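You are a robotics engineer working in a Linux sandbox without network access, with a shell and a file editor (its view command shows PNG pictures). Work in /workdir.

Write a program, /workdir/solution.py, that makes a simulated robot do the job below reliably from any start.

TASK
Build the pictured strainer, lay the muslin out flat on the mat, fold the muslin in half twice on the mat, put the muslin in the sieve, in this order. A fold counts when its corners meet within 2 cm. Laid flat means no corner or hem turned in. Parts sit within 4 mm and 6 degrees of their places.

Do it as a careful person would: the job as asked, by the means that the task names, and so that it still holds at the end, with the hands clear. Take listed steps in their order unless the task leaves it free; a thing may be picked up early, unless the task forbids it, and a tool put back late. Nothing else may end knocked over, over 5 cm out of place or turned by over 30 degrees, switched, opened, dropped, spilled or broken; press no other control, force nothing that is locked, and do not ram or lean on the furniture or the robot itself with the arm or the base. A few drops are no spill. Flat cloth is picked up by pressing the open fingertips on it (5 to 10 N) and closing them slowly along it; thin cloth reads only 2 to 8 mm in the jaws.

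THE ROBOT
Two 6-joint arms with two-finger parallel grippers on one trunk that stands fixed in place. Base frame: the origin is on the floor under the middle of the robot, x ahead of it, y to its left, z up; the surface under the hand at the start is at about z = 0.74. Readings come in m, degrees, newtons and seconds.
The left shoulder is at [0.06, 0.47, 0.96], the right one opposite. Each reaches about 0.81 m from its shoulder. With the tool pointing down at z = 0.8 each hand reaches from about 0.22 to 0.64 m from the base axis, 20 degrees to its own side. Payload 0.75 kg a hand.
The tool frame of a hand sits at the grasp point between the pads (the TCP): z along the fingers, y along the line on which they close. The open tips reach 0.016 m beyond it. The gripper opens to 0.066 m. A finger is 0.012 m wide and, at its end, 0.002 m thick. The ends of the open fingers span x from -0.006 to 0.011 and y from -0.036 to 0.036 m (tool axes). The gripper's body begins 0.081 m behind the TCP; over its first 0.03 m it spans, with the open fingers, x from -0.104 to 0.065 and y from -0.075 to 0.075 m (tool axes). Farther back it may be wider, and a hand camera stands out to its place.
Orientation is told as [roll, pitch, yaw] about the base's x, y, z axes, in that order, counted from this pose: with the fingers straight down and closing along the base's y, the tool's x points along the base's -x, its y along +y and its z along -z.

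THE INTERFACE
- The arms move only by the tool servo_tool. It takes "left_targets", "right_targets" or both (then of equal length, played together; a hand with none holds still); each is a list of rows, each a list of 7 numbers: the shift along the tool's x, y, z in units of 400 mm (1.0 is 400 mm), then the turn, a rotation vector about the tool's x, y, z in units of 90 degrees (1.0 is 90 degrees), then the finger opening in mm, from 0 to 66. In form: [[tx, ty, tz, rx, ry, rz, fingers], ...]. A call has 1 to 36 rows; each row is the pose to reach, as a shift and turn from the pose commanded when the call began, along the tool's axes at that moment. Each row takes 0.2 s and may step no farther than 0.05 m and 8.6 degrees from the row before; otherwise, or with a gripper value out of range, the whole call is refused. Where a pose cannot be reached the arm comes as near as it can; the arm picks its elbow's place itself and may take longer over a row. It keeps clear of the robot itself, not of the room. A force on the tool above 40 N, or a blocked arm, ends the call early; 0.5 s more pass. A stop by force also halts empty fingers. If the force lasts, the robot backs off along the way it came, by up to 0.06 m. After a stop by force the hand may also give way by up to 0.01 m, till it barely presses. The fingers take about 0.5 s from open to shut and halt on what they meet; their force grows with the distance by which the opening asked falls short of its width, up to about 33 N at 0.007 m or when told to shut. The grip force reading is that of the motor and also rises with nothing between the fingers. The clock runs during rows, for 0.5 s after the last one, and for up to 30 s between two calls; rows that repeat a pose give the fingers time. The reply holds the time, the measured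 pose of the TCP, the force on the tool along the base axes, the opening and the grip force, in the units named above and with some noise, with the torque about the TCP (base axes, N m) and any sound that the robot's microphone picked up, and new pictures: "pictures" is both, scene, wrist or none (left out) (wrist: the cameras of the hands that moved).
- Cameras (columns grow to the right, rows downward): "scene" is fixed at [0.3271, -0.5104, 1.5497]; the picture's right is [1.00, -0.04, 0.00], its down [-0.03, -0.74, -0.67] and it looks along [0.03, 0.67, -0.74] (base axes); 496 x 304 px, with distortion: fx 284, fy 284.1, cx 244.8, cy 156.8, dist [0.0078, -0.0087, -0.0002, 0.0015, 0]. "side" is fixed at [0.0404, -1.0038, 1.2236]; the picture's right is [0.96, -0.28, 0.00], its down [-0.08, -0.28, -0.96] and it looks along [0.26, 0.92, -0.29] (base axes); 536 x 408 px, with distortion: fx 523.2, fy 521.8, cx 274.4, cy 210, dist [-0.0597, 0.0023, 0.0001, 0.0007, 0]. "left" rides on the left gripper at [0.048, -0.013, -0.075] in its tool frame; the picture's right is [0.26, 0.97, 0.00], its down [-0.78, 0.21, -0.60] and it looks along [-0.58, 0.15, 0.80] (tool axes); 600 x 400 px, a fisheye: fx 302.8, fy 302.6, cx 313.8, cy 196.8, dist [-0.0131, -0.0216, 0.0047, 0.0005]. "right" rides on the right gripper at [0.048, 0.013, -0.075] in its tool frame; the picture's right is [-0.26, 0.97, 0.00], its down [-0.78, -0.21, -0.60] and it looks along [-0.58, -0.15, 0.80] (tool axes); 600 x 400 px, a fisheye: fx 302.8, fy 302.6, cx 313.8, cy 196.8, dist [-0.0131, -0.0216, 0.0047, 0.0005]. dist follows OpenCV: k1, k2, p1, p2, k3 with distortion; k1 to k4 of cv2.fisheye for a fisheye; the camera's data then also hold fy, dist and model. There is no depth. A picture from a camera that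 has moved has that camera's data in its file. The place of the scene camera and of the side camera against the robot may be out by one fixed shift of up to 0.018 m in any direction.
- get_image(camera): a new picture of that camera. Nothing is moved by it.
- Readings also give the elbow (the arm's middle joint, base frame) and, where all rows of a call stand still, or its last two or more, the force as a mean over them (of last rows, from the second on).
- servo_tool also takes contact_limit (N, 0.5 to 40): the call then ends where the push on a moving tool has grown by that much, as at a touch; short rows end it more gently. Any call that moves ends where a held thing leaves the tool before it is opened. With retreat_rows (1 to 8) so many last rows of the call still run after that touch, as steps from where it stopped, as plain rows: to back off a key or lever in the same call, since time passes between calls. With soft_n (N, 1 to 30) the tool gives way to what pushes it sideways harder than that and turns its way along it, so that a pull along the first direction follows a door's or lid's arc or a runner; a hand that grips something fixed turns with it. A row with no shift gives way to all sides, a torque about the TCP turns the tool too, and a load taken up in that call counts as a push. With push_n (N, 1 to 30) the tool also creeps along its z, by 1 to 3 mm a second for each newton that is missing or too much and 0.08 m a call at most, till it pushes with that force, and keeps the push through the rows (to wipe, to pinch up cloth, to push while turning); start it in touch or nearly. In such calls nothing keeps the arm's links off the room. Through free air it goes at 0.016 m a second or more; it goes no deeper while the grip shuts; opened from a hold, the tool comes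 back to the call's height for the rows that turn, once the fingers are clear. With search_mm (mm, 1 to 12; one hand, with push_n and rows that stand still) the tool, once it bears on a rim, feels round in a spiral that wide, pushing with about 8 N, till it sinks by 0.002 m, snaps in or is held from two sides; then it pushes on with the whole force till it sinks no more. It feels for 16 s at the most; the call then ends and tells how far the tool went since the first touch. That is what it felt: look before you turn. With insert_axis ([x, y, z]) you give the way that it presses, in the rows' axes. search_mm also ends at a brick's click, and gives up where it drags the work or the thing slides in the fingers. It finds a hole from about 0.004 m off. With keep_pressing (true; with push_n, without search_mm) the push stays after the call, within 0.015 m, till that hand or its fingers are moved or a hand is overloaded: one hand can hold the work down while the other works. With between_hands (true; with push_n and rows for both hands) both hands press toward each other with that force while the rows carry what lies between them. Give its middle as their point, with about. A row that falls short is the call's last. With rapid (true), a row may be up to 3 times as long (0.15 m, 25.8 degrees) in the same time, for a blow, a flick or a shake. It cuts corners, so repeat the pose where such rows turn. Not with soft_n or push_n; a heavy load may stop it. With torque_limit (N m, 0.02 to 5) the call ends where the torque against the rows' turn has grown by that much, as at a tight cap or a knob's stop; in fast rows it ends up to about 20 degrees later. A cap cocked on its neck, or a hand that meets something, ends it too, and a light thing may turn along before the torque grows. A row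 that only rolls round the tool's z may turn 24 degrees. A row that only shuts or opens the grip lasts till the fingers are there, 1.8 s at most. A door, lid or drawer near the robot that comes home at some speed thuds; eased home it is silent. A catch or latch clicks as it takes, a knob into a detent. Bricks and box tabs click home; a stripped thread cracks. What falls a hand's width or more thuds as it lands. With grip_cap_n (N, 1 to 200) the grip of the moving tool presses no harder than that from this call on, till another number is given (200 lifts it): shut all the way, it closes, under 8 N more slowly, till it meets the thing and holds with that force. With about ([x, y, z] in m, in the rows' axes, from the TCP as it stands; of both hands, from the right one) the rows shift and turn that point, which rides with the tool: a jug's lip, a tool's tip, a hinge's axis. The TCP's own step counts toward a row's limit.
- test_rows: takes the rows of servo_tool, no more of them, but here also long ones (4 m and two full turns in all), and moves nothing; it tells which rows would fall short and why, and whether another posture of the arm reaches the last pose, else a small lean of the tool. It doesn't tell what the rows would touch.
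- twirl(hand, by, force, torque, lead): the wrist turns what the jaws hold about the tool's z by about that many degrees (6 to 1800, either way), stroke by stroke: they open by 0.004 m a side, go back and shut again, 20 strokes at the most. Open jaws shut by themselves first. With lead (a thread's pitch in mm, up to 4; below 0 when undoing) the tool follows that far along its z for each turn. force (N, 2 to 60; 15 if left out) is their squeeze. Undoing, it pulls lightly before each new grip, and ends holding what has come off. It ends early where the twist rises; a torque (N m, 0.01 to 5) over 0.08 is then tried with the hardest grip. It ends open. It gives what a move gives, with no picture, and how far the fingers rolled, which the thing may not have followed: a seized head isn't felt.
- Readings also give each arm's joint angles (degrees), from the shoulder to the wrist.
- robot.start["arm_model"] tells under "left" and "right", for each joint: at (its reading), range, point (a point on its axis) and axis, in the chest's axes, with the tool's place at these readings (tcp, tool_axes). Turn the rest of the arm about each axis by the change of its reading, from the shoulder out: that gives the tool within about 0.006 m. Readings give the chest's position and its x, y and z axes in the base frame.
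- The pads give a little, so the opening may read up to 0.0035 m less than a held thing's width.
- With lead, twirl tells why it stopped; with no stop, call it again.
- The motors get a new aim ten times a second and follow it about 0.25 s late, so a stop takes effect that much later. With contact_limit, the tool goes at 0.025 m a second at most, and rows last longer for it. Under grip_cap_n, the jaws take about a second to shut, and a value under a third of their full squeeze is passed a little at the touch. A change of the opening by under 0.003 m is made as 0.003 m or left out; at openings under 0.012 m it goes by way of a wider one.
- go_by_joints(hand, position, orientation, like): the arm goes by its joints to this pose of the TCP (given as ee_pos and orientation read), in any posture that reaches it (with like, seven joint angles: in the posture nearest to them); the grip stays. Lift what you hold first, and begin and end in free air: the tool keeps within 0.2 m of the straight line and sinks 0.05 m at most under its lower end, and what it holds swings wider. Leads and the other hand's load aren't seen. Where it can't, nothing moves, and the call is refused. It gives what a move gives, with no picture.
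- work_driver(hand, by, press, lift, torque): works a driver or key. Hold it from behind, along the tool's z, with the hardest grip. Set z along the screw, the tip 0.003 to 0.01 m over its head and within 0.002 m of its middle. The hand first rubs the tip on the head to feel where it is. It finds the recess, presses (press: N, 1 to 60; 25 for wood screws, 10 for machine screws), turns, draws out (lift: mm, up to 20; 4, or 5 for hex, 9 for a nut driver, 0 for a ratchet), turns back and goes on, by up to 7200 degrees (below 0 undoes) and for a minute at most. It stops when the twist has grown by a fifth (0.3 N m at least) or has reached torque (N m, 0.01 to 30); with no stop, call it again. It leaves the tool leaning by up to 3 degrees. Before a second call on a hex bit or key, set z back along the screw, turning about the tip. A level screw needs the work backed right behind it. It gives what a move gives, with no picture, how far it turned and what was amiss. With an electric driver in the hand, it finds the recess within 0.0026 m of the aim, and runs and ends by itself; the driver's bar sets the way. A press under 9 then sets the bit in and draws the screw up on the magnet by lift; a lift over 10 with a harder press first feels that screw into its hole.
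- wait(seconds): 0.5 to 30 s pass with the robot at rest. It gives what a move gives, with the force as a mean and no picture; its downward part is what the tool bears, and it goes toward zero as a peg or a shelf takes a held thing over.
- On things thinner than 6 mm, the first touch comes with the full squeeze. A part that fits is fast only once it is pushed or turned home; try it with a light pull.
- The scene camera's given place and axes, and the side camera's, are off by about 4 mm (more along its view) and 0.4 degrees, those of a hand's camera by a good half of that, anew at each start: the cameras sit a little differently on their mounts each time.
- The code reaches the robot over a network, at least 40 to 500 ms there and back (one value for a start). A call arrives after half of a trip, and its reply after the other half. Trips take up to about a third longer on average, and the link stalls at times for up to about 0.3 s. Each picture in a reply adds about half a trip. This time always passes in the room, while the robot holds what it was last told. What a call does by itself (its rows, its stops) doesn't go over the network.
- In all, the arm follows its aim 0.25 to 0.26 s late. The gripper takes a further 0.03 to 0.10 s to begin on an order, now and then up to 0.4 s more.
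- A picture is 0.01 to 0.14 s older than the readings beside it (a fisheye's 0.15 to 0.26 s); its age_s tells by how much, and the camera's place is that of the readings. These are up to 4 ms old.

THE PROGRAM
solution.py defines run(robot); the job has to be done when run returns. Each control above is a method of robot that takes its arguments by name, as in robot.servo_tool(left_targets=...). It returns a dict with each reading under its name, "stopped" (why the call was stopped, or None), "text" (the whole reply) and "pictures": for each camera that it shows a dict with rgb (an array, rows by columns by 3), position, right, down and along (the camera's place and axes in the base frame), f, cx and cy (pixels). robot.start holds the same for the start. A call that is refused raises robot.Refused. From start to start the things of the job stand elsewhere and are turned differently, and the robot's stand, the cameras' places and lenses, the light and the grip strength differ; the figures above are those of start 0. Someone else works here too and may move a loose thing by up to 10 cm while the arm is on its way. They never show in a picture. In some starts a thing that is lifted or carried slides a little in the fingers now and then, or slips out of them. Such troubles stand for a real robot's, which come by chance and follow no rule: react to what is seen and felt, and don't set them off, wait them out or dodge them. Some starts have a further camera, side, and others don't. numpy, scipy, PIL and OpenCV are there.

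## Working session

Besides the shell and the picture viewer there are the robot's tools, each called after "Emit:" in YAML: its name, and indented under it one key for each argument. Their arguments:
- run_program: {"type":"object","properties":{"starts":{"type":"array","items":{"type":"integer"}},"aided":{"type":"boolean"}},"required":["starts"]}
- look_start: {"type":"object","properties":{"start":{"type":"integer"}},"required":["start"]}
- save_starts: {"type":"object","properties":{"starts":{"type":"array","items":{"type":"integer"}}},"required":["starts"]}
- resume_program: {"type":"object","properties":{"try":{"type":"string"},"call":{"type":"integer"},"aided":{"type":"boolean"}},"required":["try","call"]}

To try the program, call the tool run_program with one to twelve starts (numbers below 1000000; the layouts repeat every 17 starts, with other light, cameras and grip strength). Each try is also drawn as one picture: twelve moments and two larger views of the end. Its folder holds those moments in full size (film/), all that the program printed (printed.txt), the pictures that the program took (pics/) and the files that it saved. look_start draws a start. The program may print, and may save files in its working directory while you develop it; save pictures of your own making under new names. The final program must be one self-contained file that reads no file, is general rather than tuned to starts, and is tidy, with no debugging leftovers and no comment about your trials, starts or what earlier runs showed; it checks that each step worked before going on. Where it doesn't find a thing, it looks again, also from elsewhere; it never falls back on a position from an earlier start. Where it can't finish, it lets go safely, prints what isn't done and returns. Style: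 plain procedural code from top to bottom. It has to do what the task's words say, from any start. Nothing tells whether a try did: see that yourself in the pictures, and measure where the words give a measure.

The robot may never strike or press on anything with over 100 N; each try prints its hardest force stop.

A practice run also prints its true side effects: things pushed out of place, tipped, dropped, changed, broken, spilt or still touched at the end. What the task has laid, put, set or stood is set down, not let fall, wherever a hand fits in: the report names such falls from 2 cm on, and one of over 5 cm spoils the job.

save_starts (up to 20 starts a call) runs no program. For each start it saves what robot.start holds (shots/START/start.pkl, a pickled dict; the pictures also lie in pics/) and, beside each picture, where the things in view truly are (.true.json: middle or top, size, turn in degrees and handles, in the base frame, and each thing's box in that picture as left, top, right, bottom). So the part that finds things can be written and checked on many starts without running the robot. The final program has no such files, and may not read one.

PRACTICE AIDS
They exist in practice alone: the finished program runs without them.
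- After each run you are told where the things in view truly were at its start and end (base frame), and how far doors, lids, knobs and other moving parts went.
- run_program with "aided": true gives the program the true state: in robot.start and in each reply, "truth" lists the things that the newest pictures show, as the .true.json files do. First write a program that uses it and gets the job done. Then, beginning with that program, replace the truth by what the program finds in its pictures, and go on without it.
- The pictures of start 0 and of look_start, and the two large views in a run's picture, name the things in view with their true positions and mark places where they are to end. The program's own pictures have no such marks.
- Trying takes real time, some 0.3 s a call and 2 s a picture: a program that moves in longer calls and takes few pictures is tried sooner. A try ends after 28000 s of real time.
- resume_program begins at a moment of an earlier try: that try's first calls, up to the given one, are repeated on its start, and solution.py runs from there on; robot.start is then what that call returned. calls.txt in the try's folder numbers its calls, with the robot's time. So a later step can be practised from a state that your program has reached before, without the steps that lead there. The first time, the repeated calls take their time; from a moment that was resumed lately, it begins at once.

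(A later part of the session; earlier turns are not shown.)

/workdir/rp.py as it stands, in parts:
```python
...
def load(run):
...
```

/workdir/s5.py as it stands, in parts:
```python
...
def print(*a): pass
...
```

```bash
cd /workdir && cat src/63_pinch.py src/50_things.py; cat rp.py
```

```text
# ---------------------------------------------------------------- pinching the muslin
# A style tells where the outer and the inner finger start and where they meet, counted inward from the muslin's edge,
# and how much lower the outer one stands. A scoop sweeps the outer finger along the mat against the inner one, and
# takes all layers by a short tab; a ridge has both fingers on the cloth, and gathers its top layer alone.

SCOOP, RIDGE = (-0.007, 0.021, 0.021, 0.0016), (0.006, 0.048, 0.027, 0.0)
PINCH_PUSH, HEM_INSET = 7.0, 0.008


def level_pose(w, hand, spot, yaw, tilt):
    """The most upright pose with both fingertips on the spot, tipped by the rotation vector `tilt`, and its cost; or None."""
    for pitch in sorted(np.radians(np.arange(-50, 51, 5)), key=abs):
        T = raised(at_tip(rot(tilt) @ tool_axes(yaw, pitch), spot), 0.006 * abs(np.sin(pitch)))
        if fits(w, hand, T, 0.006) and fits(w, hand, raised(T, 0.04), 0.006):
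            return (pitch / 0.6) ** 2 + 0.1 * wrap(yaw - outward(w, hand, spot)) ** 2, T
    return None


def grasps_at(w, hand, edge, way, style):
    """The ways for a hand to pinch in this style from the edge point inward along `way`: its poses open and shut."""
    outer, inner, meet, lower = style
    spot = edge + (outer + inner) / 2 * way
    spot[2] = (MAT_TOP if on_mat_by(w, edge + inner * way) > 0 else TABLE) + 0.001
    level = (on_mat_by(w, edge + outer * way) > 0) == (spot[2] > MAT_TOP)
    tilt = np.cross(way, UP) * lower / (inner - outer) * (1.0 if level else 0.4)
    return [{"hand": hand, "cost": cost + 0.5 * (lower > 0.002 and not level), "way": way, "style": style, "sweep": 0.0,
             "pose": T, "held": shifted(T, (meet - (outer + inner) / 2) * way)}
            for cost, T in filter(None, (level_pose(w, hand, spot, bearing(way) + flip, tilt) for flip in (-np.pi / 2, np.pi / 2)))]


def closing_pose(grasp, opening):
    """The pose at this opening. On several layers the tool tips as it closes, so that the outer finger stays on the mat."""
    T, lower = between(grasp["held"], grasp["pose"], opening / opening_for(grasp)), 1000 * grasp["style"][3]
    tilt = min(lower / max(opening, 1.0), 0.2) - lower / opening_for(grasp) if lower > 2 else 0.0
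    return at_tip(rot(np.cross(grasp["way"], UP) * tilt) @ T[:3, :3], tip_of(T))


def on_one_level(w, edge, way, style):
    """Whether the mat's edge leaves the fingers free to close in this style."""
    outer, inner = (on_mat_by(w, edge + far * way) for far in style[:2])
    return max(outer, inner) < -0.006 or inner > 0.006 and outer > (0.001 if style[0] > 0 else -0.016)


def edge_grasps(w, hand, cloth, point, way, style):
    """The ways for a hand to pinch the muslin's edge near a point, closing along `way`."""
    for aside in sorted(np.arange(-0.024, 0.025, 0.002), key=abs):
        track = [point + aside * np.cross(UP, way) + far * way for far in np.arange(-0.01, 0.02, 0.001)]
        edge = next((spot for spot in track if depth_in(cloth, spot) > 0.0005), None)
        if edge is None or depth_in(cloth, edge + style[1] * way) < HEM_INSET:
            continue
        for extra, own in enumerate([style] + [(*np.add(RIDGE[:3], deeper), 0.0) for deeper in np.arange(0.0, 0.035, 0.006)]):
            if on_one_level(w, edge, way, own):
                return [dict(grasp, cost=grasp["cost"] + 20 * abs(aside) + 0.6 * extra + (extra > 0))
                        for grasp in grasps_at(w, hand, edge, way, own)]
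        break
    return []


def widened(grasp):
    """The grasp to try where this one came up empty."""
    outer, inner, meet, lower = grasp["style"]
    more = min(0.012 if outer < 0 else 0.016, 0.065 - (inner - outer))
    out, along = (0.15 * more, 0.85 * more) if outer < 0 else (more / 2, 0.0)
    style, way = (outer - out, inner + more - out, meet + along, lower), grasp["way"]
    axes = rot(np.cross(way, UP) * (lower / (inner - outer + more) - lower / (inner - outer))) @ grasp["pose"][:3, :3]
    return dict(grasp, style=style, pose=at_tip(axes, tip_of(grasp["pose"]) + (more / 2 - out) * way),
                held=at_tip(axes, tip_of(grasp["held"]) + along * way))


def opening_for(grasp):
    return 1000 * (grasp["style"][1] - grasp["style"][0])


def holds_cloth(w, hand):
    return w[hand]["opening"] > 0.0008


def close_on_cloth(w, grasps):
    """Press the open fingertips down, close them slowly, and lift a little."""
    touch_down(w, {hand: grasp["pose"] for hand, grasp in grasps.items()})
    press(w, PINCH_PUSH, {hand: [opening_for(grasp)] for hand, grasp in grasps.items()})
    for h, g in grasps.items(): print('pressed', h, g["style"], miss_of(w, h, g["pose"], TIP) * 1e3, w[h]['force'], np.degrees(split_turn(w[h], g["pose"])).round())  # DEV
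    goals, grips = {}, {}
    for hand, grasp in grasps.items():
        grips[hand] = [*np.linspace(opening_for(grasp), 13.0, 6), 0.0, 0.0, 0.0]
        sunk = miss_of(w, hand, grasp["pose"], TIP)[2]
        goals[hand] = [raised(closing_pose(grasp, grip), sunk) for grip in grips[hand][1:7]]
    forces = {hand: grasp["sweep"] * grasp["way"] - PINCH_PUSH * UP for hand, grasp in grasps.items()}
    if not move_hands(w, goals, step=0.012, grip=grips, forces=forces):
        press(w, PINCH_PUSH, dict.fromkeys(grasps, [0.0] * 2))
    for h, g in grasps.items(): print('shut', h, w[h]['opening'], miss_of(w, h, g["held"], TIP) * 1e3, w[h]['force'])  # DEV
    for _ in range(3):
        if move_hands(w, {hand: [raised(grasp["held"], 0.025)] for hand, grasp in grasps.items()}, step=0.012, grip=0.0):
            break
    print('lifted', [w[h]['opening'] for h in grasps])  # DEV
    regain_aims(w, grasps)


def in_turns(w, tasks):
    """Deal out tasks, each a dict with its hand and pose: two at a time where there is room for both hands."""
    tasks = list(tasks)
    while tasks:
        first = tasks.pop(0)
        partners = [k for k, task in enumerate(tasks) if task["hand"] != first["hand"]
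                    and clearance(w, {own["hand"]: own["pose"] for own in (first, task)}) > 0.005]
        yield {task["hand"]: task for task in [first] + [tasks.pop(k) for k in partners[:1]]}


def park_others(w, hands):
    for hand in HANDS:
        if hand not in hands and np.linalg.norm(miss_of(w, hand, park(hand))) > 0.03:
            travel(w, {hand: park(hand)})


def come_over(w, poses, grips):
    """Bring these hands down to just above their poses, with the other one out of the way."""
    park_others(w, poses)
    travel(w, {hand: raised(T, 0.08) for hand, T in poses.items()}, {hand: [raised(T, 0.014)] for hand, T in poses.items()},
           grip=grips, learn=True)


def pinch(w, grasps, again=True):
    """Take the muslin with these grasps, and again with wider ones where they come up empty; tell whether all hold it."""
    come_over(w, {hand: grasp["pose"] for hand, grasp in grasps.items()},
              {hand: [opening_for(grasp)] for hand, grasp in grasps.items()})
    close_on_cloth(w, grasps)
    empty = {hand: widened(grasp) for hand, grasp in grasps.items() if not holds_cloth(w, hand)}
    if again and empty and clearance(w, {hand: grasp["pose"] for hand, grasp in empty.items()}) > 0:
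        grasps.update(empty)
        move_hands(w, {hand: [raised(grasp["pose"], 0.016)] for hand, grasp in empty.items()},
                   grip={hand: [opening_for(grasp)] for hand, grasp in empty.items()})
        close_on_cloth(w, empty)
    if all(holds_cloth(w, hand) for hand in grasps):
        return True
    w["missed_at"] += [tip_of(grasp["held"]) for hand, grasp in grasps.items() if not holds_cloth(w, hand)]
    move_hands(w, {hand: [raised(grasp["held"], 0.003)] for hand, grasp in grasps.items()}, step=0.012)
    let_go(w, {hand: -grasp["way"] for hand, grasp in grasps.items()})
    return False


def carry(w, routes, step):
    """Take the muslin along the routes; if it slips, go on with what is still held. Tell whether it all arrived."""
    if not move_hands(w, routes, step=step) and any(holds_cloth(w, hand) for hand in routes):
        regain_aims(w, routes)
        move_hands(w, {hand: route[-1:] for hand, route in routes.items()}, step=step)
    return all(holds_cloth(w, hand) for hand in routes)


def let_go(w, aways, stroke=0.03, force=0.0, poses=None, opening=16.0):
    """Open the fingers and stroke them off the muslin, each hand its own way, so that the tab it held lies down."""
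    poses = poses or {hand: tool(w, hand) for hand in aways}
    w["let_go_at"] = np.mean([tip_of(T) for T in poses.values()], 0)
    set_grips(w, aways, min(opening, 16.0))
    ends = {}
    for hand, away in aways.items():
        steps = [shifted(poses[hand], share * stroke * away) for share in (1.0, 0.75, 0.5, 0.25, 0.0)]
        ends[hand] = next((T for T in steps if fits(w, hand, T, 0.002)), steps[-1])
    for goals, options in (({hand: [T] for hand, T in ends.items()}, {"step": 0.008, "forces": dict.fromkeys(ends, -force * UP)}),
                           ({hand: [raised(T, 0.07)] for hand, T in ends.items()}, {})):
        for _ in range(3):
            if move_hands(w, goals, grip=opening, **options):
                break
        print("stroked", *[(h, miss_of(w, h, goals[h][0], TIP) * 1e3, w[h]["force"]) for h in goals]) if options else 0  # DEV


def hand_at(w, point):
    return "left" if point[1] > place_of(w, "mat")[1, 3] else "right"


def drag_task(w, point, shift, along):
    """The nearer hand's pose to draw this point by the shift, its fingers' broad side along `along`; or None."""
    for hand in sorted(HANDS, key=lambda hand: hand != hand_at(w, point)):
        way = outward(w, hand, point)
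        for yaw in (way + wrap(bearing(along) - way, np.pi), way):
            T = hold_pose(w, hand, point + shift / 2, yaw, margin=0.015)
            if T is not None:
                return {"hand": hand, "pose": shifted(T, 0.002 * UP - shift / 2), "shift": shift}
    return None


def drag(w, drags, push=3.0):
    """Press the shut fingertips on each point and draw it along; a drag is given as to `drag_task`."""
    for tasks in in_turns(w, filter(None, (drag_task(w, *own) for own in drags))):
        poses = {hand: task["pose"] for hand, task in tasks.items()}
        come_over(w, poses, dict.fromkeys(tasks, [0.0]))
        touch_down(w, poses)
        goals = {hand: [shifted(tool(w, hand), task["shift"])] for hand, task in tasks.items()}
        move_hands(w, goals, step=0.005, forces={hand: push * (0.7 * unit(task["shift"]) - UP) for hand, task in tasks.items()})
        for h in tasks: print("dragged", h, (tasks[h]["shift"] * 1e3).round(), (miss_of(w, h, goals[h][0], TIP) * 1e3).round(1), w[h]["force"][2])  # DEV
        rise(w, tasks, 0.04)
        cloth_state(w, "dragged")  # DEV


# ---------------------------------------------------------------- the rigid things
# A thing's frame lies in the middle of its top; the hopper's on its plate, a post's on its upper shoulder.

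MAT_TOP, MAT_HALF = 0.744, 0.15
HOLES = np.array([[x, y, 0.0] for x in (-0.106, 0.106) for y in (-0.06, 0.06)])
FUNNEL = 0.037
POSTS = ["post %d" % k for k in range(1, 5)]


def mat_shape(eye):
    return silhouette(rectangle(MAT_HALF, MAT_HALF, 0, BLUER, 0.01), 0.004, eye)


def base_shape(eye):
    return np.vstack([silhouette(rectangle(0.122, 0.085, 0, BLUER), 0.016, eye)]
                     + [circle(hole, 0.0065, BRIGHTER, 10) for hole in HOLES])


def dish_shape(_):
    return np.vstack([circle([0, 0, 0], 0.039, unit(np.array([-1, -1, 0.3])), 48), circle([0, 0, 0], 0.036, BRIGHTER, 48)])


def can_shape(_):
    return np.vstack([circle([0, 0, 0], 0.028, ANY, 40), circle([0, 0, 0], 0.025, BRIGHTER, 40)])


def post_shape(eye):
    shoulder, foot = circle([0, 0, 0], 0.009, ANY, 36), circle([0, 0, -0.1], 0.009, ANY)
    root, tip = circle([0, 0, 0], 0.006, ANY), circle([0, 0, 0.011], 0.0045, ANY)
    return np.vstack([flanks(0.009, -0.098, -0.002, eye, ANY), flanks(0.006, 0.002, 0.009, eye, ANY, 0.002), tip,
                      shoulder[shoulder[:, :2] @ unit(eye[:2]) > -0.005], foot[facing(foot, eye)], root[facing(root, eye)]])


def hopper_shape(eye):
    plate = silhouette(rectangle(0.12, 0.096, 0, ANY), 0.003, eye)
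    valleys = [line([0.012 * x, 0.012 * y, -FUNNEL * 0.062 / 0.066], [0.07 * x, 0.07 * y, -FUNNEL * 0.004 / 0.066], ANY, 0.008)
               for x in (-1, 1) for y in (-1, 1)]
    return np.vstack([plate[np.abs(plate[:, 0]) > 0.056], rectangle(0.074, 0.074, 0, ANY, 0.01), *valleys]
                     + [circle(hole, 0.007, ANY, 12) for hole in HOLES])


def sieve_shape(eye):
    inner = rectangle(0.079, 0.079, 0, GREENER)
    return np.vstack([silhouette(rectangle(0.088, 0.088, 0, -GREENER), 0.034, eye), inner[facing(inner, eye)]])


def described(shape, half, top, above, below, period, tint, leeway, rim=1.0):
    """A thing's outline and half sizes, where its frame lies at the start, how far it reaches above and below that,
    after what turn it looks the same (0 if round), its tint with the leeway, and how wide a rim shows that tint."""
    return {"shape": shape, "half": half, "top": top, "above": above, "below": below, "period": period,
            "tint": np.array(tint), "leeway": np.array(leeway), "rim": rim}


THINGS = {
    "mat": described(mat_shape, (MAT_HALF, MAT_HALF), MAT_TOP, 0, 0.004, np.pi / 2, (0.19, -0.08, -0.55), (0.14, 0.12, 0.4)),
    "base": described(base_shape, (0.122, 0.085), 0.756, 0, 0.016, np.pi, (0.46, -0.3, -0.22), (0.17, 0.16, 0.45)),
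    "dish": described(dish_shape, (0.039, 0.039), 0.772, 0, 0.024, 0, (0.38, -1.05, 0.0), (0.25, 0.5, 0.7)),
    "can": described(can_shape, (0.028, 0.028), 0.8, 0, 0.052, 0, (0.21, -0.12, -0.1), (0.11, 0.11, 0.7)),
    "hopper": described(hopper_shape, (0.12, 0.096), 0.808, 0.008, 0.056, np.pi, (0.21, -0.11, 0.15), (0.11, 0.11, 0.5)),
    "sieve": described(sieve_shape, (0.088, 0.088), 0.774, 0, 0.034, np.pi / 2, (-0.23, -0.38, -0.3), (0.25, 0.25, 0.9), 0.009),
    **dict.fromkeys(POSTS, described(post_shape, (0.009, 0.009), 0.86, 0.011, 0.111, 0, (0.38, -0.45, -0.1), (0.2, 0.3, 0.7)))}


def tints(colour):
    """Log ratios of red and of blue to green, and the log of green."""
    logs = np.log(colour + 6.0)
    return np.stack([logs[..., 0] - logs[..., 1], logs[..., 2] - logs[..., 1], logs[..., 1]], -1)


def likeness(view, colour, thing):
    """From 0 to 1, how much colours in a view are like a thing's; tints count from that of the table."""
    if "table" not in view:
        table, seen = overhead(view, TABLE)
        own = tints(table[seen][::5]) if seen.any() else np.zeros((1, 3))
        blueness = own[:, 1] - own[:, 0]
        view["table"] = np.median(own[blueness >= np.percentile(blueness, 95) - 0.12], 0)
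    off = (tints(colour) - view["table"] - thing["tint"]) / thing["leeway"]
    return 1 / (1 + (off ** 2).sum(-1) ** 3)


def stencil(thing, yaw, step):
    """Weights that sum to 1 over what shows the thing's tint, and to -1 over a band round it."""
    half = np.array(thing["half"])
    count = int((np.linalg.norm(half) + 0.014) / step)
    local = (np.stack(np.indices((2 * count + 1,) * 2), -1) - count) * step @ rot(UP * yaw)[:2, :2]
    beyond = (np.abs(local) - half).max(2) if thing["period"] else np.linalg.norm(local, axis=2) - half[0]
    inside, band = (beyond < 0) & (beyond > -thing["rim"]), (beyond > 0) & (beyond < 0.014)
    return (inside / inside.sum() - band / band.sum()).astype(np.float32)


def match_tint(view, thing, z):
    """The poses at height z where the view shows a patch most like the thing, best first."""
    colour, seen = overhead(view, z)
    evidence = ((likeness(view, colour, thing) - 0.5) * seen)[::2, ::2].astype(np.float32)
    yaws = np.arange(0, max(thing["period"], 0.01), 0.07)
    scores = np.array([cv2.filter2D(evidence, -1, stencil(thing, yaw, 2 * CELL), borderType=cv2.BORDER_CONSTANT) for yaw in yaws])
    return [upright(*xy, z, yaws[scores[:, row, column].argmax()])
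            for xy, row, column in peaks(scores.max(0), MAP_XY[::2, ::2], 0.25, 0.04, 2)]


def peaks(scores, places, least, apart, count):
    """The places of the highest scores, with their rows and columns."""
    scores, found = scores.copy(), []
    while len(found) < count and scores.max() > least:
        row, column = np.unravel_index(scores.argmax(), scores.shape)
        found.append((places[row, column], row, column))
        scores[np.linalg.norm(places - places[row, column], axis=2) < apart] = -1
    return found


def match_posts(views, z):
    """The poses where these views agree best on an upright post with its shoulder at height z."""
    places, total, count = MAP_XY[:, MAP_XY.shape[1] // 2:], 0.0, 0.0
    for view in views:
        for depth in (-0.034, -0.024, 0.002, 0.008, 0.02, 0.04, 0.06, 0.08, 0.095, 0.118):
            axis = np.dstack([places, np.full(places.shape[:2], z - depth)])
            middle = pixels(view, axis)
            side = pixels(view, axis + 0.009 * unit(np.cross(UP, axis - view["camera"][:3, 3]))) - middle
            colours = [sample(view["smooth"], middle + share * side) for share in (-1.4, -0.6, 0.6, 1.4)]
            edges = [np.minimum(np.linalg.norm(colours[k] - colours[k + 1], axis=2) / 30, 1) for k in (0, 2)]
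            wooden = np.minimum(*(likeness(view, colour, THINGS[POSTS[0]]) for colour in colours[1:3]))
            free = sample(view["free"], middle, cv2.INTER_NEAREST)
            total = total + (1.0 if 0 < depth < 0.1 else -1.0) * free * wooden * np.sqrt(edges[0] * edges[1])
            count = count + 0.7 * free
    return [upright(*xy, z) for xy, _, _ in peaks(total / (count + 7.0), places, 0.2, 0.025, 7)]
"""load the library and logged runs offline"""
import glob, pickle, os, sys
exec(''.join(open(f).read() for f in sorted(glob.glob('/workdir/src/[1-8]*.py'))))
np.set_printoptions(precision=4,suppress=True,linewidth=190)
def load(run):
    if not os.path.isdir(run): run=glob.glob(f'/workdir/runs/{run}*')[0]
    s,L=pickle.load(open(run+'/log.pkl','rb'))
    files={c:sorted(glob.glob(f'{run}/pics/*_{c}.png')) for c in('left','right','scene','side')}
    need={c:sum(c in r.get('pictures',{}) for r in [s]+[l[2] for l in L]) for c in files}
    files={c:f[len(f)-need[c]:] for c,f in files.items()}
    for r in [s]+[l[2] for l in L]:
        for c,p in r.get('pictures',{}).items():
            p['file']=files[c].pop(0);p['rgb']=cv2.imread(p['file'])[...,::-1].copy()
    return s,L
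class Replay:
    class Refused(Exception): pass
    class End(BaseException): pass
    def __init__(s,run,upto=None): s.start,s.L=load(run);s.k=0;s.upto=upto or len(s.L)
    def __getattr__(s,name):
        def call(**k):
            if s.k>=s.upto: raise s.End('end')
            n,kk,r=s.L[s.k]
            if n!=name: raise s.End(f'diverged at {s.k}: {name} vs {n}')
            s.k+=1
            if 'refused' in r: raise s.Refused(r['refused'])
            return r
        return call
def mmdeg(v): return np.r_[v[:3]*1e3,np.degrees(v[3:])].round(2)
def save(name,img,scale=1):
    if scale!=1: img=cv2.resize(img,None,fx=scale,fy=scale,interpolation=cv2.INTER_CUBIC if scale>1 else cv2.INTER_AREA)
    cv2.imwrite(name,img[...,::-1] if img.ndim==3 else img)
def grid(ims,cols):
    h=max(i.shape[0] for i in ims);w=max(i.shape[1] for i in ims)
    M=np.zeros((h*((len(ims)+cols-1)//cols),w*cols,3),np.uint8)
    for k,i in enumerate(ims): M[k//cols*h:k//cols*h+i.shape[0],k%cols*w:k%cols*w+i.shape[1]]=i if i.ndim==3 else i[...,None]
    return M
def draw(view,T,E,im=None,col=(255,0,0),sc=1):
    im=cv2.resize(view['rgb'],None,fx=sc,fy=sc,interpolation=cv2.INTER_CUBIC) if im is None else im
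    for u in project(view,apply(T,E[:,:3])): cv2.circle(im,tuple(int(round((v+.5)*sc-.5)) for v in u),1 if sc>1.5 else 0,col,-1)
    return im
def label(im,t):
    im=im.copy();cv2.putText(im,str(t),(4,18),0,.6,(255,0,0),2);return im
def world_at(run,call,ck=None):
    """w with the filter of the last checkpoint at or before the call (or the given one), and the views taken up to it"""
    s,L=load(run); cks=sorted(glob.glob(run+'/ck_*.pkl')); f=[c for c in cks if int(c[-7:-4])<=(call if ck is None else ck)][-1]
    w=pickle.load(open(f,'rb')); w['quiet']=True; views={}
    for k,(n,a,r) in enumerate(L[:call+1]):
        if 'refused' in r: continue
        if 'left_ee_pos' in r: take_readings(w,r)
        for h in HANDS:
            if h in r.get('pictures',{}): views[k,h]=make_view(w,h,r['pictures'][h]); views[k,h]['truth']=r.get('truth')
    return w,views,L
```

```bash
cd /workdir && cat src/60_cloth.py; grep -n "locate\|PART\|GIVEUP\|Stopped\|in hand" runs/045_start101/log.txt | tail -40
```

```text
# ---------------------------------------------------------------- seeing the muslin

SIDE = 0.24


def cloth_cells(w, view):
    """Which cells show muslin in this view, and which can be judged at all."""
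    colour, seen = overhead(without_surroundings(w, view), MAT_TOP + 0.001)
    mat = place_of(w, "mat")
    on_mat, off_mat = covered(mat, MAT_HALF - 0.005, MAT_HALF - 0.005), ~covered(mat, MAT_HALF + 0.005, MAT_HALF + 0.005)
    red, blueness = colour[..., 0], colour[..., 2] - colour[..., 0]
    if (seen & off_mat).sum() < 200:
        blue, table_red = 60.0, 180.0
    else:
        blue = np.percentile(blueness[seen & off_mat], 65)
        table_red = np.median(red[seen & off_mat & (blueness > 0.6 * blue)])
    dark, warmth = table_red / 1.36, 0.0
    if (seen & on_mat).sum() > 2000:
        dark = min(np.percentile(red[seen & on_mat], 15) * 1.05, dark * 1.15)
        bare = seen & on_mat & (red < 1.15 * dark)
        warmth = max(-np.median(blueness[bare]), 0.0) if bare.any() else 0.0
    white = np.percentile(red[seen], 99.5) if seen.any() else 255.0
    pale = blueness < 0.42 * blue - 0.7 * warmth * (red < 248)
    bright = red > dark + max(0.4 * (white - dark), 0.2 * dark)
    cloth = np.where(on_mat, bright, pale & np.where(off_mat, red > 0.6 * dark, bright))
    arm = cv2.dilate((red < 0.6 * dark).astype(np.uint8), disc(2)) > 0
    beside = MAP_XY[..., 1] < w["cloth_limit"]
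    return cloth, seen & ~arm & beside & (on_mat | (table_red < 232) & (MAP_XY[..., 0] > TABLE_EDGE))


def find_cloth(w, views):
    """The muslin's outline as all these views agree on it, or None."""
    votes = [cloth_cells(w, view) for view in views]
    judged = np.any([seen for _, seen in votes], 0)
    mask = tidy(np.all([cloth | ~seen for cloth, seen in votes], 0) & judged)
    for area, points in patches(mask):
        cells = tuple(np.round((points - MAP_START) / CELL).astype(int).T)
        cut = cv2.dilate(np.pad(~judged, 1, constant_values=True).astype(np.uint8), disc(3))[1:-1, 1:-1][cells] > 0
        if 0.08 < area / SIDE ** 2 < 1.25 and cut.mean() < 0.45 and np.ptp(points, axis=0).max() < 1.6 * SIDE:
            return {"outline": evenly(points), "share": area / SIDE ** 2, "cut": points[cut],
                    "middle": np.r_[middle_of(points), MAT_TOP]}
    return None


def middle_of(points):
    moments = cv2.moments(points.astype(np.float32))
    return np.array([moments["m10"], moments["m01"]]) / moments["m00"]


def evenly(points, step=0.002):
    """A closed outline, smoothed and cut into equal steps."""
    points = sum(np.roll(points, k, 0) for k in (-1, 0, 1)) / 3
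    closed = np.vstack([points, points[:1]])
    length = np.r_[0, np.cumsum(np.linalg.norm(np.diff(closed, axis=0), axis=1))]
    return np.stack([np.interp(np.arange(0, length[-1], step), length, closed[:, k]) for k in (0, 1)], 1)


def fit_line(points):
    """A point on the best line, its direction along the points' order, and their scatter about it."""
    middle = points.mean(0)
    _, sizes, axes = np.linalg.svd(points - middle, full_matrices=False)
    return middle, axes[0] * np.sign(axes[0] @ (points[-1] - points[0])), sizes[1] / np.sqrt(len(points))


def cross2(a, b):
    return a[..., 0] * b[..., 1] - a[..., 1] * b[..., 0]


def jutting_points(cloth):
    """The places where the outline juts out, each with the way into the cloth and how much it is like a true corner."""
    outline, found = cloth["outline"], []
    before, after = unit(outline - np.roll(outline, 9, 0)), unit(np.roll(outline, -9, 0) - outline)
    turn = np.arctan2(cross2(before, after), (before * after).sum(1))
    for k in np.flatnonzero((turn > 0.45) & (turn >= np.max([np.roll(turn, k) for k in range(-9, 10)], 0))):
        if len(cloth["cut"]) and np.linalg.norm(cloth["cut"] - outline[k], axis=1).min() < 0.008:
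            continue
        _, first, rough_first = fit_line(np.roll(outline, -k, 0)[-20:-2])
        _, second, rough_second = fit_line(np.roll(outline, -k, 0)[3:21])
        angle = np.arctan2(cross2(first, second), first @ second)
        likeness = np.exp(-((angle - np.pi / 2) / 0.4) ** 2 - (max(rough_first, rough_second) / 0.003) ** 2
                          - (max(angle - turn[k], 0) / 0.5) ** 2)
        found.append({"point": np.r_[outline[k], MAT_TOP], "inward": bearing(after[k] - before[k] + second - first),
                      "turn": turn[k], "likeness": likeness, "index": k})
    return found


def four_sides(cloth):
    """The corners of the four-sided figure that fits the outline best, counter-clockwise, and the outline's worst miss."""
    outline = cloth["outline"]
    corners = cv2.boxPoints(cv2.minAreaRect(outline.astype(np.float32))).astype(float)
    corners = corners if cross2(corners[1] - corners[0], corners[2] - corners[1]) > 0 else corners[::-1]
    for _ in range(2):
        sides = np.roll(corners, -1, 0) - corners
        depth = cross2(unit(sides), outline[:, None] - corners)
        along = ((outline[:, None] - corners) * sides).sum(2) / (sides ** 2).sum(1)
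        lines = []
        for k in range(4):
            own = (np.abs(depth).argmin(1) == k) & (np.abs(along[:, k] - 0.5) < 0.4)
            if own.sum() < 8:
                return corners, 1.0
            lines.append(fit_line(outline[own][np.argsort(along[own, k])])[:2])
        corners = np.array([a + u * cross2(b - a, v) / cross2(u, v) for (a, u), (b, v) in zip(lines[-1:] + lines, lines)])
    depth = cross2(unit(np.roll(corners, -1, 0) - corners), outline[:, None] - corners)
    missing = np.linalg.norm(outline[:, None] - corners, axis=2).min(0)
    return corners, max(np.abs(depth.min(1)).max(), 0.7 * missing.max())


def corner_gaps(cloth):
    """The corners of the whole square that fits the outline best, and how far the outline falls short of each."""
    corners = four_sides(cloth)[0]
    spokes = ((corners - corners.mean(0)) @ [1, 1j] * (-1j) ** np.arange(4)).sum()
    ideal = (SIDE + 0.002) / np.sqrt(2) * spokes / abs(spokes) * 1j ** np.arange(4)
    ideal = np.c_[corners.mean(0) + np.c_[ideal.real, ideal.imag], np.full(4, MAT_TOP)]
    return ideal, np.array([max(-depth_in(cloth, corner), 0.0) for corner in ideal])


def side_lengths(corners):
    return np.linalg.norm(np.roll(corners, -1, 0) - corners, axis=1)


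def depth_in(cloth, point):
    """How far a point lies inside the muslin's outline."""
    return cv2.pointPolygonTest(1000 * cloth["outline"].astype(np.float32), (1000 * point[0], 1000 * point[1]), True) / 1000


def on_mat_by(w, point):
    """How far a point lies inside the mat's edge."""
    return MAT_HALF - np.abs(apply(inv(place_of(w, "mat")), [point[0], point[1], MAT_TOP])[:2]).max()


def corners_of(cloth):
    return np.c_[four_sides(cloth)[0], np.full(4, MAT_TOP)]


def bluntness(cloth):
    """How far the outline falls short of each corner of its own four-sided figure."""
    return np.array([max(-depth_in(cloth, corner), 0.0) for corner in corners_of(cloth)])


def lies_flat(cloth, slack):
    """Whether the outline is the muslin's whole square, with no corner short or blunt."""
    return (cloth["share"] > 1.03 - 4 * slack and side_lengths(corners_of(cloth)).min() > SIDE - 0.007
            and corner_gaps(cloth)[1].max() < 0.0115 + slack and bluntness(cloth).max() < 0.0105 + slack)


def has_folds(cloth, count):
    """Whether the outline is that of the muslin folded in half once, or twice."""
    corners, miss = four_sides(cloth)
    over = np.sort(side_lengths(corners)) - (SIDE / 2, SIDE / 2, SIDE / count, SIDE / count)
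    return (miss < 0.015 and cloth["share"] < 0.5 ** count + 0.036
            and bool(np.all((over > -0.016) & (over < (0.011, 0.011, 0.021, 0.021)))))


def look_at_cloth(w, target):
    """Find the muslin near the target, with both cameras if both hands reach there."""
    views, mat_seen = [], on_mat_by(w, target) < 0
    loosen(w, "mat", 0.004, 0.025)
    for turn, distance in ((1.75, 0.42), (0.2, 0.38), (-1.0, 0.38)):
        poses = {hand: watch_pose(w, hand, target, -SIDES[hand] * turn, distance, 0.42 if turn > 1 else 0.0) for hand in HANDS}
        if turn < 1 or target[1] < -0.15 or poses["left"] is None:
            poses["left"] = park("left")
        if poses["right"] is None:
            poses["right"] = park("right")
        new = watch(w, poses)
        views += new
        mat_seen = any([observe(w, view, "mat", mat_shape) for view in new]) or mat_seen
        if not mat_seen and len(views) > 1:
            mat_seen = locate(w, "mat", views, MAT_TOP, 0.0004)
        cloth = find_cloth(w, views)
        if cloth is not None and len(cloth["cut"]) < 8:
            break
        if cloth is not None:
            target = cloth["middle"]
    return cloth


def search_cloth(w):
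    """Find the muslin: on the mat or where the hands last left it, else anywhere on the free part of the table."""
    mat = place_of(w, "mat")[:3, 3]
    beside = [np.r_[x, y, MAT_TOP] for x, y in ((0.52, -0.22), (0.34, -0.26), (0.46, -0.46), (0.6, 0.02))]
    first = [mat] if w["on_mat"] else []
    for target in first + beside + [mat]:
        cloth = look_at_cloth(w, target)
        if cloth is not None:
            w["on_mat"] = on_mat_by(w, cloth["middle"]) > -0.04
            print("seen", round(cloth["share"], 3), four_sides(cloth)[1], side_lengths(four_sides(cloth)[0]), "gaps", (corner_gaps(cloth)[1] * 1e3).round(), (bluntness(cloth) * 1e3).round(), len(cloth["cut"])); cloth_state(w, "seen")  # DEV
            return cloth
    raise GiveUp("cannot find the muslin")
41:[ 10  42.9] locate post 2 6 189 [ 0.5257  0.682   0.8597 -0.      0.      0.    ]
42:[ 10  42.9] locate post 3 5 152 [ 0.5857  0.6765  0.86   -0.      0.      0.    ]
43:[ 10  42.9] locate post 4 4 0 [0.   0.   0.86 0.   0.   0.  ]
50:[ 11  74.5] locate post 4 4 218 [0.5813 0.6311 0.8606 0.     0.     0.    ]
54:[ 16  92.9] PART dish -95.0 [  0.  -0. -30.] [-0.017  -0.0335  0.005 ]
59:[ 21 106.4] in hand dish 35 0.76 26.6 [-1.   0.4 -1.1 -0.1  0.8  0.7] 0.0018
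62:[ 22 108.7] in hand dish 34 0.74 25.1 [-1.   0.3 -1.3 -0.   0.9  0.7] 0.0018
72:[ 32 125.5] PART can -95.0 [ 0. -0. 30.] [ 0.015  -0.0219 -0.003 ]
74:[ 36 137.1] locate can 21 68 [ 0.5448  0.5213  0.8015  0.0004 -0.082   0.0644]
75:[ 36 137.1] PART can -95.0 [-5.  4.  0.] [ 0.002  -0.0265 -0.003 ]
80:[ 43 154.8] in hand can 34 0.89 30.4 [ 1.9 -0.7  1.1  0.3 -1.7 -0.9] 0.0028
83:[ 44 156.7] in hand can 33 0.87 28.7 [ 1.9 -0.6  1.1  0.3 -1.8 -0.9] 0.0028
92:[ 50 165.7] PART post 1 -95.0 [ 0. -0. 54.] [ 0.0018  0.0024 -0.011 ]
97:[ 57 184.0] in hand post 1 56 0.82 46.1 [-1.7  0.1  2.1  0.2 -0.2  0. ] 0.0166
100:[ 58 186.6] in hand post 1 62 0.94 58.2 [ 0.9 -0.5 -2.  -0.3 -0.6 -0.1] 0.0166
110:[ 64 196.2] PART post 2 -95.0 [ 0. -0. 24.] [ 0.0027  0.0012 -0.011 ]
115:[ 70 213.0] in hand post 2 60 0.9 53.7 [ 0.9 -0.1 -1.6 -0.3 -0.4 -0. ] 0.0166
118:[ 71 215.6] in hand post 2 61 0.91 55.5 [ 0.6 -0.  -1.3 -0.4 -0.1 -0. ] 0.0166
128:[ 77 224.8] PART post 4 -95.0 [ 0. -0. 69.] [ 0.0011  0.0028 -0.011 ]
133:[ 84 243.1] in hand post 4 66 0.94 62.2 [ 0.7  0.2 -1.4  0.3 -0.2  0. ] 0.0163
136:[ 85 245.0] in hand post 4 67 0.96 64.1 [ 0.7  0.1 -1.6  0.3 -0.3  0. ] 0.0163
146:[ 92 256.1] PART post 3 -95.0 [ 0. -0. 21.] [ 0.0028  0.0011 -0.011 ]
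151:[ 98 272.6] in hand post 3 63 0.97 61.1 [ 0.1  1.4 -2.5  0.7 -0.   0.1] 0.0166
154:[ 99 275.3] in hand post 3 62 0.95 59.1 [ 0.1  1.3 -2.7  0.6 -0.   0.1] 0.0166
164:[105 284.7] PART hopper 0.0 [5. 0. 4.] [-0.1056 -0.002   0.0117]
169:[116 310.1] locate hopper 22 0 [0.3168 0.3933 0.802  0.     0.     0.    ]
170:[117 317.9] locate hopper 24 0 [0.3168 0.3933 0.802  0.     0.     0.    ]
171:[118 326.7] locate hopper 24 0 [0.3168 0.3933 0.802  0.     0.     0.    ]
172:[119 337.1] locate hopper 24 0 [0.3168 0.3933 0.802  0.     0.     0.    ]
173:[120 346.5] locate hopper 23 0 [0.3168 0.3933 0.802  0.     0.     0.    ]
174:[121 355.6] locate hopper 21 0 [0.3168 0.3933 0.802  0.     0.     0.    ]
175:[122 365.6] locate hopper 21 0 [0.3168 0.3933 0.802  0.     0.     0.    ]
176:[123 373.5] locate hopper 22 0 [0.3168 0.3933 0.802  0.     0.     0.    ]
177:[124 384.4] locate hopper 23 0 [0.3168 0.3933 0.802  0.     0.     0.    ]
178:[125 397.4] locate hopper 23 0 [0.3168 0.3933 0.802  0.     0.     0.    ]
179:[126 407.2] locate hopper 21 0 [0.3168 0.3933 0.802  0.     0.     0.    ]
180:[127 415.5] locate hopper 21 0 [0.3168 0.3933 0.802  0.     0.     0.    ]
181:[128 425.9] locate hopper 22 0 [0.3168 0.3933 0.802  0.     0.     0.    ]
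182:[129 437.7] locate hopper 24 0 [0.3168 0.3933 0.802  0.     0.     0.    ]
183:[129 437.7] Stopped: cannot find the hopper again
```

```bash
cd /workdir && sed -n 160,172p runs/045_start101/log.txt; tail -5 runs/045_start101/log.txt; ls runs/045_start101 | head -30; python3 - <<'E'
from rp import *
s,L=load('runs/045_start101')
for k in range(104,118):
    n,a,r=L[k]
    t=[x for x in (r.get('truth') or []) if 'hopper' in x.get('name','')]
    print(k,n,r.get('t'),r.get('stopped'),r.get('left_ee_pos'),r.get('left_opening'),t)
E
cat hooks.py | head -60; cat t24.py
```

```text
[105 284.7] observe base left True 57 1.0 0.3 [0.3193 0.3872 0.7563 1.6628 0.     0.    ]
[105 284.7] observe post 3 left True 124 0.88 0.6 [ 0.3691  0.4984  0.8576 -0.0007  0.0047 -0.0018]
[105 284.7] off seat post 3 [0.0811 0.1926 1.3845] [-95.3231   0.2896]
[105 284.7]   true post 3 set in base [-106.4   59.4   50. ] yaw -0.175 tilt 0 believed [-106.3   59.9   51.4] tilt 0.3 base [0.327, 0.392, 0.748] -84.0
[105 284.7] PART hopper 0.0 [5. 0. 4.] [-0.1056 -0.002   0.0117]
[106 287.5] observe hopper left True 126 0.82 1.6 [0.327  0.6671 0.8087 1.6341 0.     0.    ]
[109 293.1] at grasp [1.4163 0.4946 1.6431] [-1.6 -0.2  1.4]
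[110 294.2] gripped 0.0292 29.1
[112 301.3] stopped: stopped in row 15 (left hand): the held thing left the tool; the commanded pose is now the measured one
[116 310.1] locate hopper 22 0 [0.3168 0.3933 0.802  0.     0.     0.    ]
[117 317.9] locate hopper 24 0 [0.3168 0.3933 0.802  0.     0.     0.    ]
[118 326.7] locate hopper 24 0 [0.3168 0.3933 0.802  0.     0.     0.    ]
[119 337.1] locate hopper 24 0 [0.3168 0.3933 0.802  0.     0.     0.    ]
[127 415.5] locate hopper 21 0 [0.3168 0.3933 0.802  0.     0.     0.    ]
[128 425.9] locate hopper 22 0 [0.3168 0.3933 0.802  0.     0.     0.    ]
[129 437.7] locate hopper 24 0 [0.3168 0.3933 0.802  0.     0.     0.    ]
[129 437.7] Stopped: cannot find the hopper again
[130 446.6] Not done: build the strainer; lay the muslin out flat; fold it in half; fold it in half again; put it in the sieve
calls.txt
film
film.png
log.pkl
log.txt
pics
printed.txt
solution.py
104 get_image None None None None [{'name': 'tin hopper', 'centre': [0.331, 0.672, 0.784], 'size': [0.24, 0.192, 0.064], 'yaw': -85.0, 'tilt': 0, 'foot_top_z': [0.752, 0.816]}, {'name': 'hopper board', 'centre': [0.331, 0.672, 0.772], 'size': [0.22, 0.19, 0.064], 'yaw': -85.0, 'tilt': 0, 'foot_top_z': [0.74, 0.804]}]
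105 servo_tool 287.5 None [0.3387, 0.5666, 0.851] 0.0455 [{'name': 'tin hopper', 'centre': [0.331, 0.672, 0.784], 'size': [0.24, 0.192, 0.064], 'yaw': -85.0, 'tilt': 0, 'foot_top_z': [0.752, 0.816]}, {'name': 'hopper board', 'centre': [0.331, 0.672, 0.772], 'size': [0.22, 0.19, 0.064], 'yaw': -85.0, 'tilt': 0, 'foot_top_z': [0.74, 0.804]}]
106 servo_tool 289.8 None [0.3418, 0.5687, 0.822] 0.0455 [{'name': 'tin hopper', 'centre': [0.331, 0.672, 0.784], 'size': [0.24, 0.192, 0.064], 'yaw': -85.0, 'tilt': 0, 'foot_top_z': [0.752, 0.816]}, {'name': 'hopper board', 'centre': [0.331, 0.672, 0.772], 'size': [0.22, 0.19, 0.064], 'yaw': -85.0, 'tilt': 0, 'foot_top_z': [0.74, 0.804]}]
107 servo_tool 291.4 None [0.342, 0.5688, 0.822] 0.0455 [{'name': 'tin hopper', 'centre': [0.331, 0.672, 0.784], 'size': [0.24, 0.192, 0.064], 'yaw': -85.0, 'tilt': 0, 'foot_top_z': [0.752, 0.816]}, {'name': 'hopper board', 'centre': [0.331, 0.672, 0.772], 'size': [0.22, 0.19, 0.064], 'yaw': -85.0, 'tilt': 0, 'foot_top_z': [0.74, 0.804]}]
108 servo_tool 293.1 None [0.3421, 0.5686, 0.8222] 0.0455 [{'name': 'tin hopper', 'centre': [0.331, 0.672, 0.784], 'size': [0.24, 0.192, 0.064], 'yaw': -85.0, 'tilt': 0, 'foot_top_z': [0.752, 0.816]}, {'name': 'hopper board', 'centre': [0.331, 0.672, 0.772], 'size': [0.22, 0.19, 0.064], 'yaw': -85.0, 'tilt': 0, 'foot_top_z': [0.74, 0.804]}]
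109 servo_tool 294.2 None [0.3425, 0.5684, 0.8225] 0.0292 [{'name': 'tin hopper', 'centre': [0.331, 0.673, 0.784], 'size': [0.24, 0.192, 0.064], 'yaw': -85.0, 'tilt': 0, 'foot_top_z': [0.752, 0.817]}, {'name': 'hopper board', 'centre': [0.331, 0.672, 0.772], 'size': [0.22, 0.19, 0.064], 'yaw': -85.0, 'tilt': 0, 'foot_top_z': [0.74, 0.804]}]
110 servo_tool 297.3 None [0.3408, 0.5697, 0.8878] 0.0292 [{'name': 'tin hopper', 'centre': [0.328, 0.674, 0.848], 'size': [0.24, 0.192, 0.064], 'yaw': -85.0, 'tilt': 1, 'foot_top_z': [0.814, 0.882]}, {'name': 'hopper board', 'centre': [0.331, 0.672, 0.772], 'size': [0.22, 0.19, 0.064], 'yaw': -85.0, 'tilt': 0, 'foot_top_z': [0.74, 0.804]}]
111 servo_tool 301.3 stopped in row 15 (left hand): the held thing left the tool; the commanded pose is now the measured one [0.3398, 0.2911, 0.952] 0.0 [{'name': 'tin hopper', 'centre': [0.327, 0.391, 0.842], 'size': [0.24, 0.192, 0.064], 'yaw': -83.0, 'tilt': 4, 'foot_top_z': [0.802, 0.881]}, {'name': 'hopper board', 'centre': [0.331, 0.672, 0.772], 'size': [0.22, 0.19, 0.064], 'yaw': -85.0, 'tilt': 0, 'foot_top_z': [0.74, 0.804]}]
112 go_by_joints 302.2 None [0.3398, 0.2911, 0.952] 0.0 [{'name': 'tin hopper', 'centre': [0.327, 0.391, 0.842], 'size': [0.24, 0.192, 0.064], 'yaw': -83.0, 'tilt': 4, 'foot_top_z': [0.802, 0.881]}, {'name': 'hopper board', 'centre': [0.331, 0.672, 0.772], 'size': [0.22, 0.19, 0.064], 'yaw': -85.0, 'tilt': 0, 'foot_top_z': [0.74, 0.804]}]
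113 servo_tool 304.0 None [0.3396, 0.2917, 0.9878] 0.0 [{'name': 'tin hopper', 'centre': [0.327, 0.391, 0.842], 'size': [0.24, 0.192, 0.064], 'yaw': -83.0, 'tilt': 4, 'foot_top_z': [0.802, 0.881]}, {'name': 'hopper board', 'centre': [0.331, 0.672, 0.772], 'size': [0.22, 0.19, 0.064], 'yaw': -85.0, 'tilt': 0, 'foot_top_z': [0.74, 0.804]}]
114 servo_tool 306.6 None [0.3743, 0.411, 0.9973] 0.066 [{'name': 'tin hopper', 'centre': [0.327, 0.391, 0.842], 'size': [0.24, 0.192, 0.064], 'yaw': -83.0, 'tilt': 4, 'foot_top_z': [0.802, 0.881]}, {'name': 'hopper board', 'centre': [0.331, 0.672, 0.772], 'size': [0.22, 0.19, 0.064], 'yaw': -85.0, 'tilt': 0, 'foot_top_z': [0.74, 0.804]}]
115 servo_tool 310.1 None [0.2987, 0.4612, 0.9994] 0.066 [{'name': 'tin hopper', 'centre': [0.327, 0.391, 0.842], 'size': [0.24, 0.192, 0.064], 'yaw': -83.0, 'tilt': 4, 'foot_top_z': [0.802, 0.881]}, {'name': 'hopper board', 'centre': [0.331, 0.672, 0.772], 'size': [0.22, 0.19, 0.064], 'yaw': -85.0, 'tilt': 0, 'foot_top_z': [0.74, 0.804]}]
116 servo_tool 317.9 None [0.2818, 0.3472, 0.9957] 0.066 [{'name': 'tin hopper', 'centre': [0.327, 0.391, 0.842], 'size': [0.24, 0.192, 0.064], 'yaw': -83.0, 'tilt': 4, 'foot_top_z': [0.802, 0.881]}, {'name': 'hopper board', 'centre': [0.331, 0.672, 0.772], 'size': [0.22, 0.19, 0.064], 'yaw': -85.0, 'tilt': 0, 'foot_top_z': [0.74, 0.804]}]
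117 servo_tool 326.7 None [0.3557, 0.4198, 0.9976] 0.066 [{'name': 'tin hopper', 'centre': [0.327, 0.391, 0.842], 'size': [0.24, 0.192, 0.064], 'yaw': -83.0, 'tilt': 4, 'foot_top_z': [0.802, 0.881]}, {'name': 'hopper board', 'centre': [0.331, 0.672, 0.772], 'size': [0.22, 0.19, 0.064], 'yaw': -85.0, 'tilt': 0, 'foot_top_z': [0.74, 0.804]}]

def begin_fold(w, n, way, extra):
    if w.get("true_corners") is None: w["_n"] = 0; return
    c = w["true_corners"].copy(); o = np.argsort(c @ way); w["_n"], w["_way"], w["_c0"] = n, way, c
    if n == 1:
        print("SIDE", extra); w["_up"], w["_low"] = (sorted(p, key=lambda i: -c[i, 1]) for p in (o[2:], o[:2]))
        print("F0 upper z", (c[w["_up"], 2] * 1e3 - 744).round(), "lower z", (c[w["_low"], 2] * 1e3 - 744).round(), "hems", np.linalg.norm(c[w["_up"][0]] - c[w["_up"][1]]).round(3), np.linalg.norm(c[w["_low"][0]] - c[w["_low"][1]]).round(3), "open", w["open"])
    else:
        w["_goal"] = extra; pairs_state(w, "before")
def ends_state(w, ends):
    if w.get("_n"): print("lower est-true", [((ends[h]["corner"] - w["true_corners"][i]) @ np.c_[ends[h]["way"], ends[h]["aside"]] * 1e3).round() for h, i in zip(HANDS, w["_low"])])
def pairs_state(w, tag):
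    c = w["true_corners"]; way = w["_way"]; I = lambda v: "%4.0f%4.0f%3.0f" % tuple(v * 1e3); flat = lambda p: p * [1, 1, 0] + UP * .744
    up, low = w["_up"], w["_low"]
    if w["_n"] == 1:
        ac = np.cross(UP, way); ac *= np.sign(ac[1])
        print("F1 %-9s" % tag, " | ".join(I(np.array([way, s * ac, UP]) @ (c[u] - flat(c[l]))) + " lz%3.0f d%3.0f" % (c[l, 2] * 1e3 - 744, np.linalg.norm(c[u] - c[l]) * 1e3) for u, l, s in zip(up, low, (1, -1))), "| lower", c[low, :2].tolist(), "%.3f" % np.linalg.norm(c[low[0]] - c[low[1]]))
    else:
        r = int(way[1] < 0); ac = np.cross(UP, way); F = np.array([way, ac * np.sign(ac @ w["open_side"]), UP]); o = flat(c[low[r]])
        d = np.linalg.norm(c[:, None] - c[None], axis=2).max(); d2 = np.linalg.norm(c[:, None, :2] - c[None, :, :2], axis=2).max()
        print("F2 %-9s L2%s | U2%s | U1%s | L1%s | spread %.0f planar %.0f" % (tag, I(F @ (c[low[r]] - w["_goal"])), I(F @ (c[up[r]] - o)), I(F @ (c[up[1 - r]] - o)), I(F @ (c[low[1 - r]] - o)), d * 1e3, d2 * 1e3))
_cloth_state = cloth_state
def cloth_state(w, tag=""):
    if "truth" not in w["reply"]: return
    w.setdefault("true_corners", None); c = _cloth_state(w, tag)
    if w.get("_n"): pairs_state(w, tag)
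    return c
def corner_map(w, view, end):
    N = 180; g = np.stack(np.meshgrid(np.linspace(.045, -.045, N), np.linspace(-.045, .045, N), indexing="ij"), -1)
    P = end["corner"] + g[..., :1] * end["way"] + g[..., 1:] * end["aside"]; v = dict(view, camera=camera_pose(w, view))
    uv = pixels(v, P.reshape(-1, 3)).reshape(N, N, 2).astype(np.float32); im = cv2.remap(v["rgb"], uv[..., 0], uv[..., 1], cv2.INTER_CUBIC).astype(float)
    im = np.ascontiguousarray((255 * np.clip(im / np.percentile(im[..., 0], 97), 0, 1.03) ** 2.5 / 1.1).astype(np.uint8))
    U = lambda p: (int(((p - end["corner"]) @ end["aside"] + .045) * 2000), int((.045 - (p - end["corner"]) @ end["way"]) * 2000))
    cv2.drawMarker(im, (90, 90), (0, 200, 0), cv2.MARKER_CROSS, 9); cv2.circle(im, U(beyond(end, *foremost_corner(end))), 3, (255, 0, 0), 1)
    for t in truth(w, "muslin"):
        for i, p in enumerate(t["own_corners"]): cv2.drawMarker(im, U(np.array(p)), (255, 0, 255) if i in w["_up"] else (0, 90, 255), cv2.MARKER_TILTED_CROSS, 7)
    cv2.putText(im, "%d %s F%d" % (len(_LOG), view["hand"][0], w.get("_n", 0)), (3, 12), 0, .4, (255, 255, 0), 1); _SHOTS.append(im)
    cv2.imwrite("corners.png", np.hstack(_SHOTS[-12:])[..., ::-1])
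def sieve_pat(w, T, way):
    T = shifted(T, .012 * way + .006 * UP); come_over(w, {"left": raised(T, .01)}, {"left": [0.]}); touch_down(w, {"left": T}); rise(w, ["left"], .07); cloth_state(w, "patted")
_search = search_cloth
def search_cloth(w):
    c = _search(w); checkpoint(w, "seen")
    if _NOW["t"] > w.get("_until", 1e9) - 170 * (w.get("_n", 0) == 0) and w.get("_n", 0) < 2: raise GiveUp("LATE")
    return c
_lay_flat = lay_flat
def lay_flat(w):
    w["_n"] = 0; return _lay_flat(w)

_new_world = new_world
def new_world(robot):
    w = _new_world(robot); w["_until"] = 1180; w["true_corners"] = None
    return w
_turn_to_mat = turn_to_mat
def turn_to_mat(w):
    print("BUILT"); _turn_to_mat(w)
```

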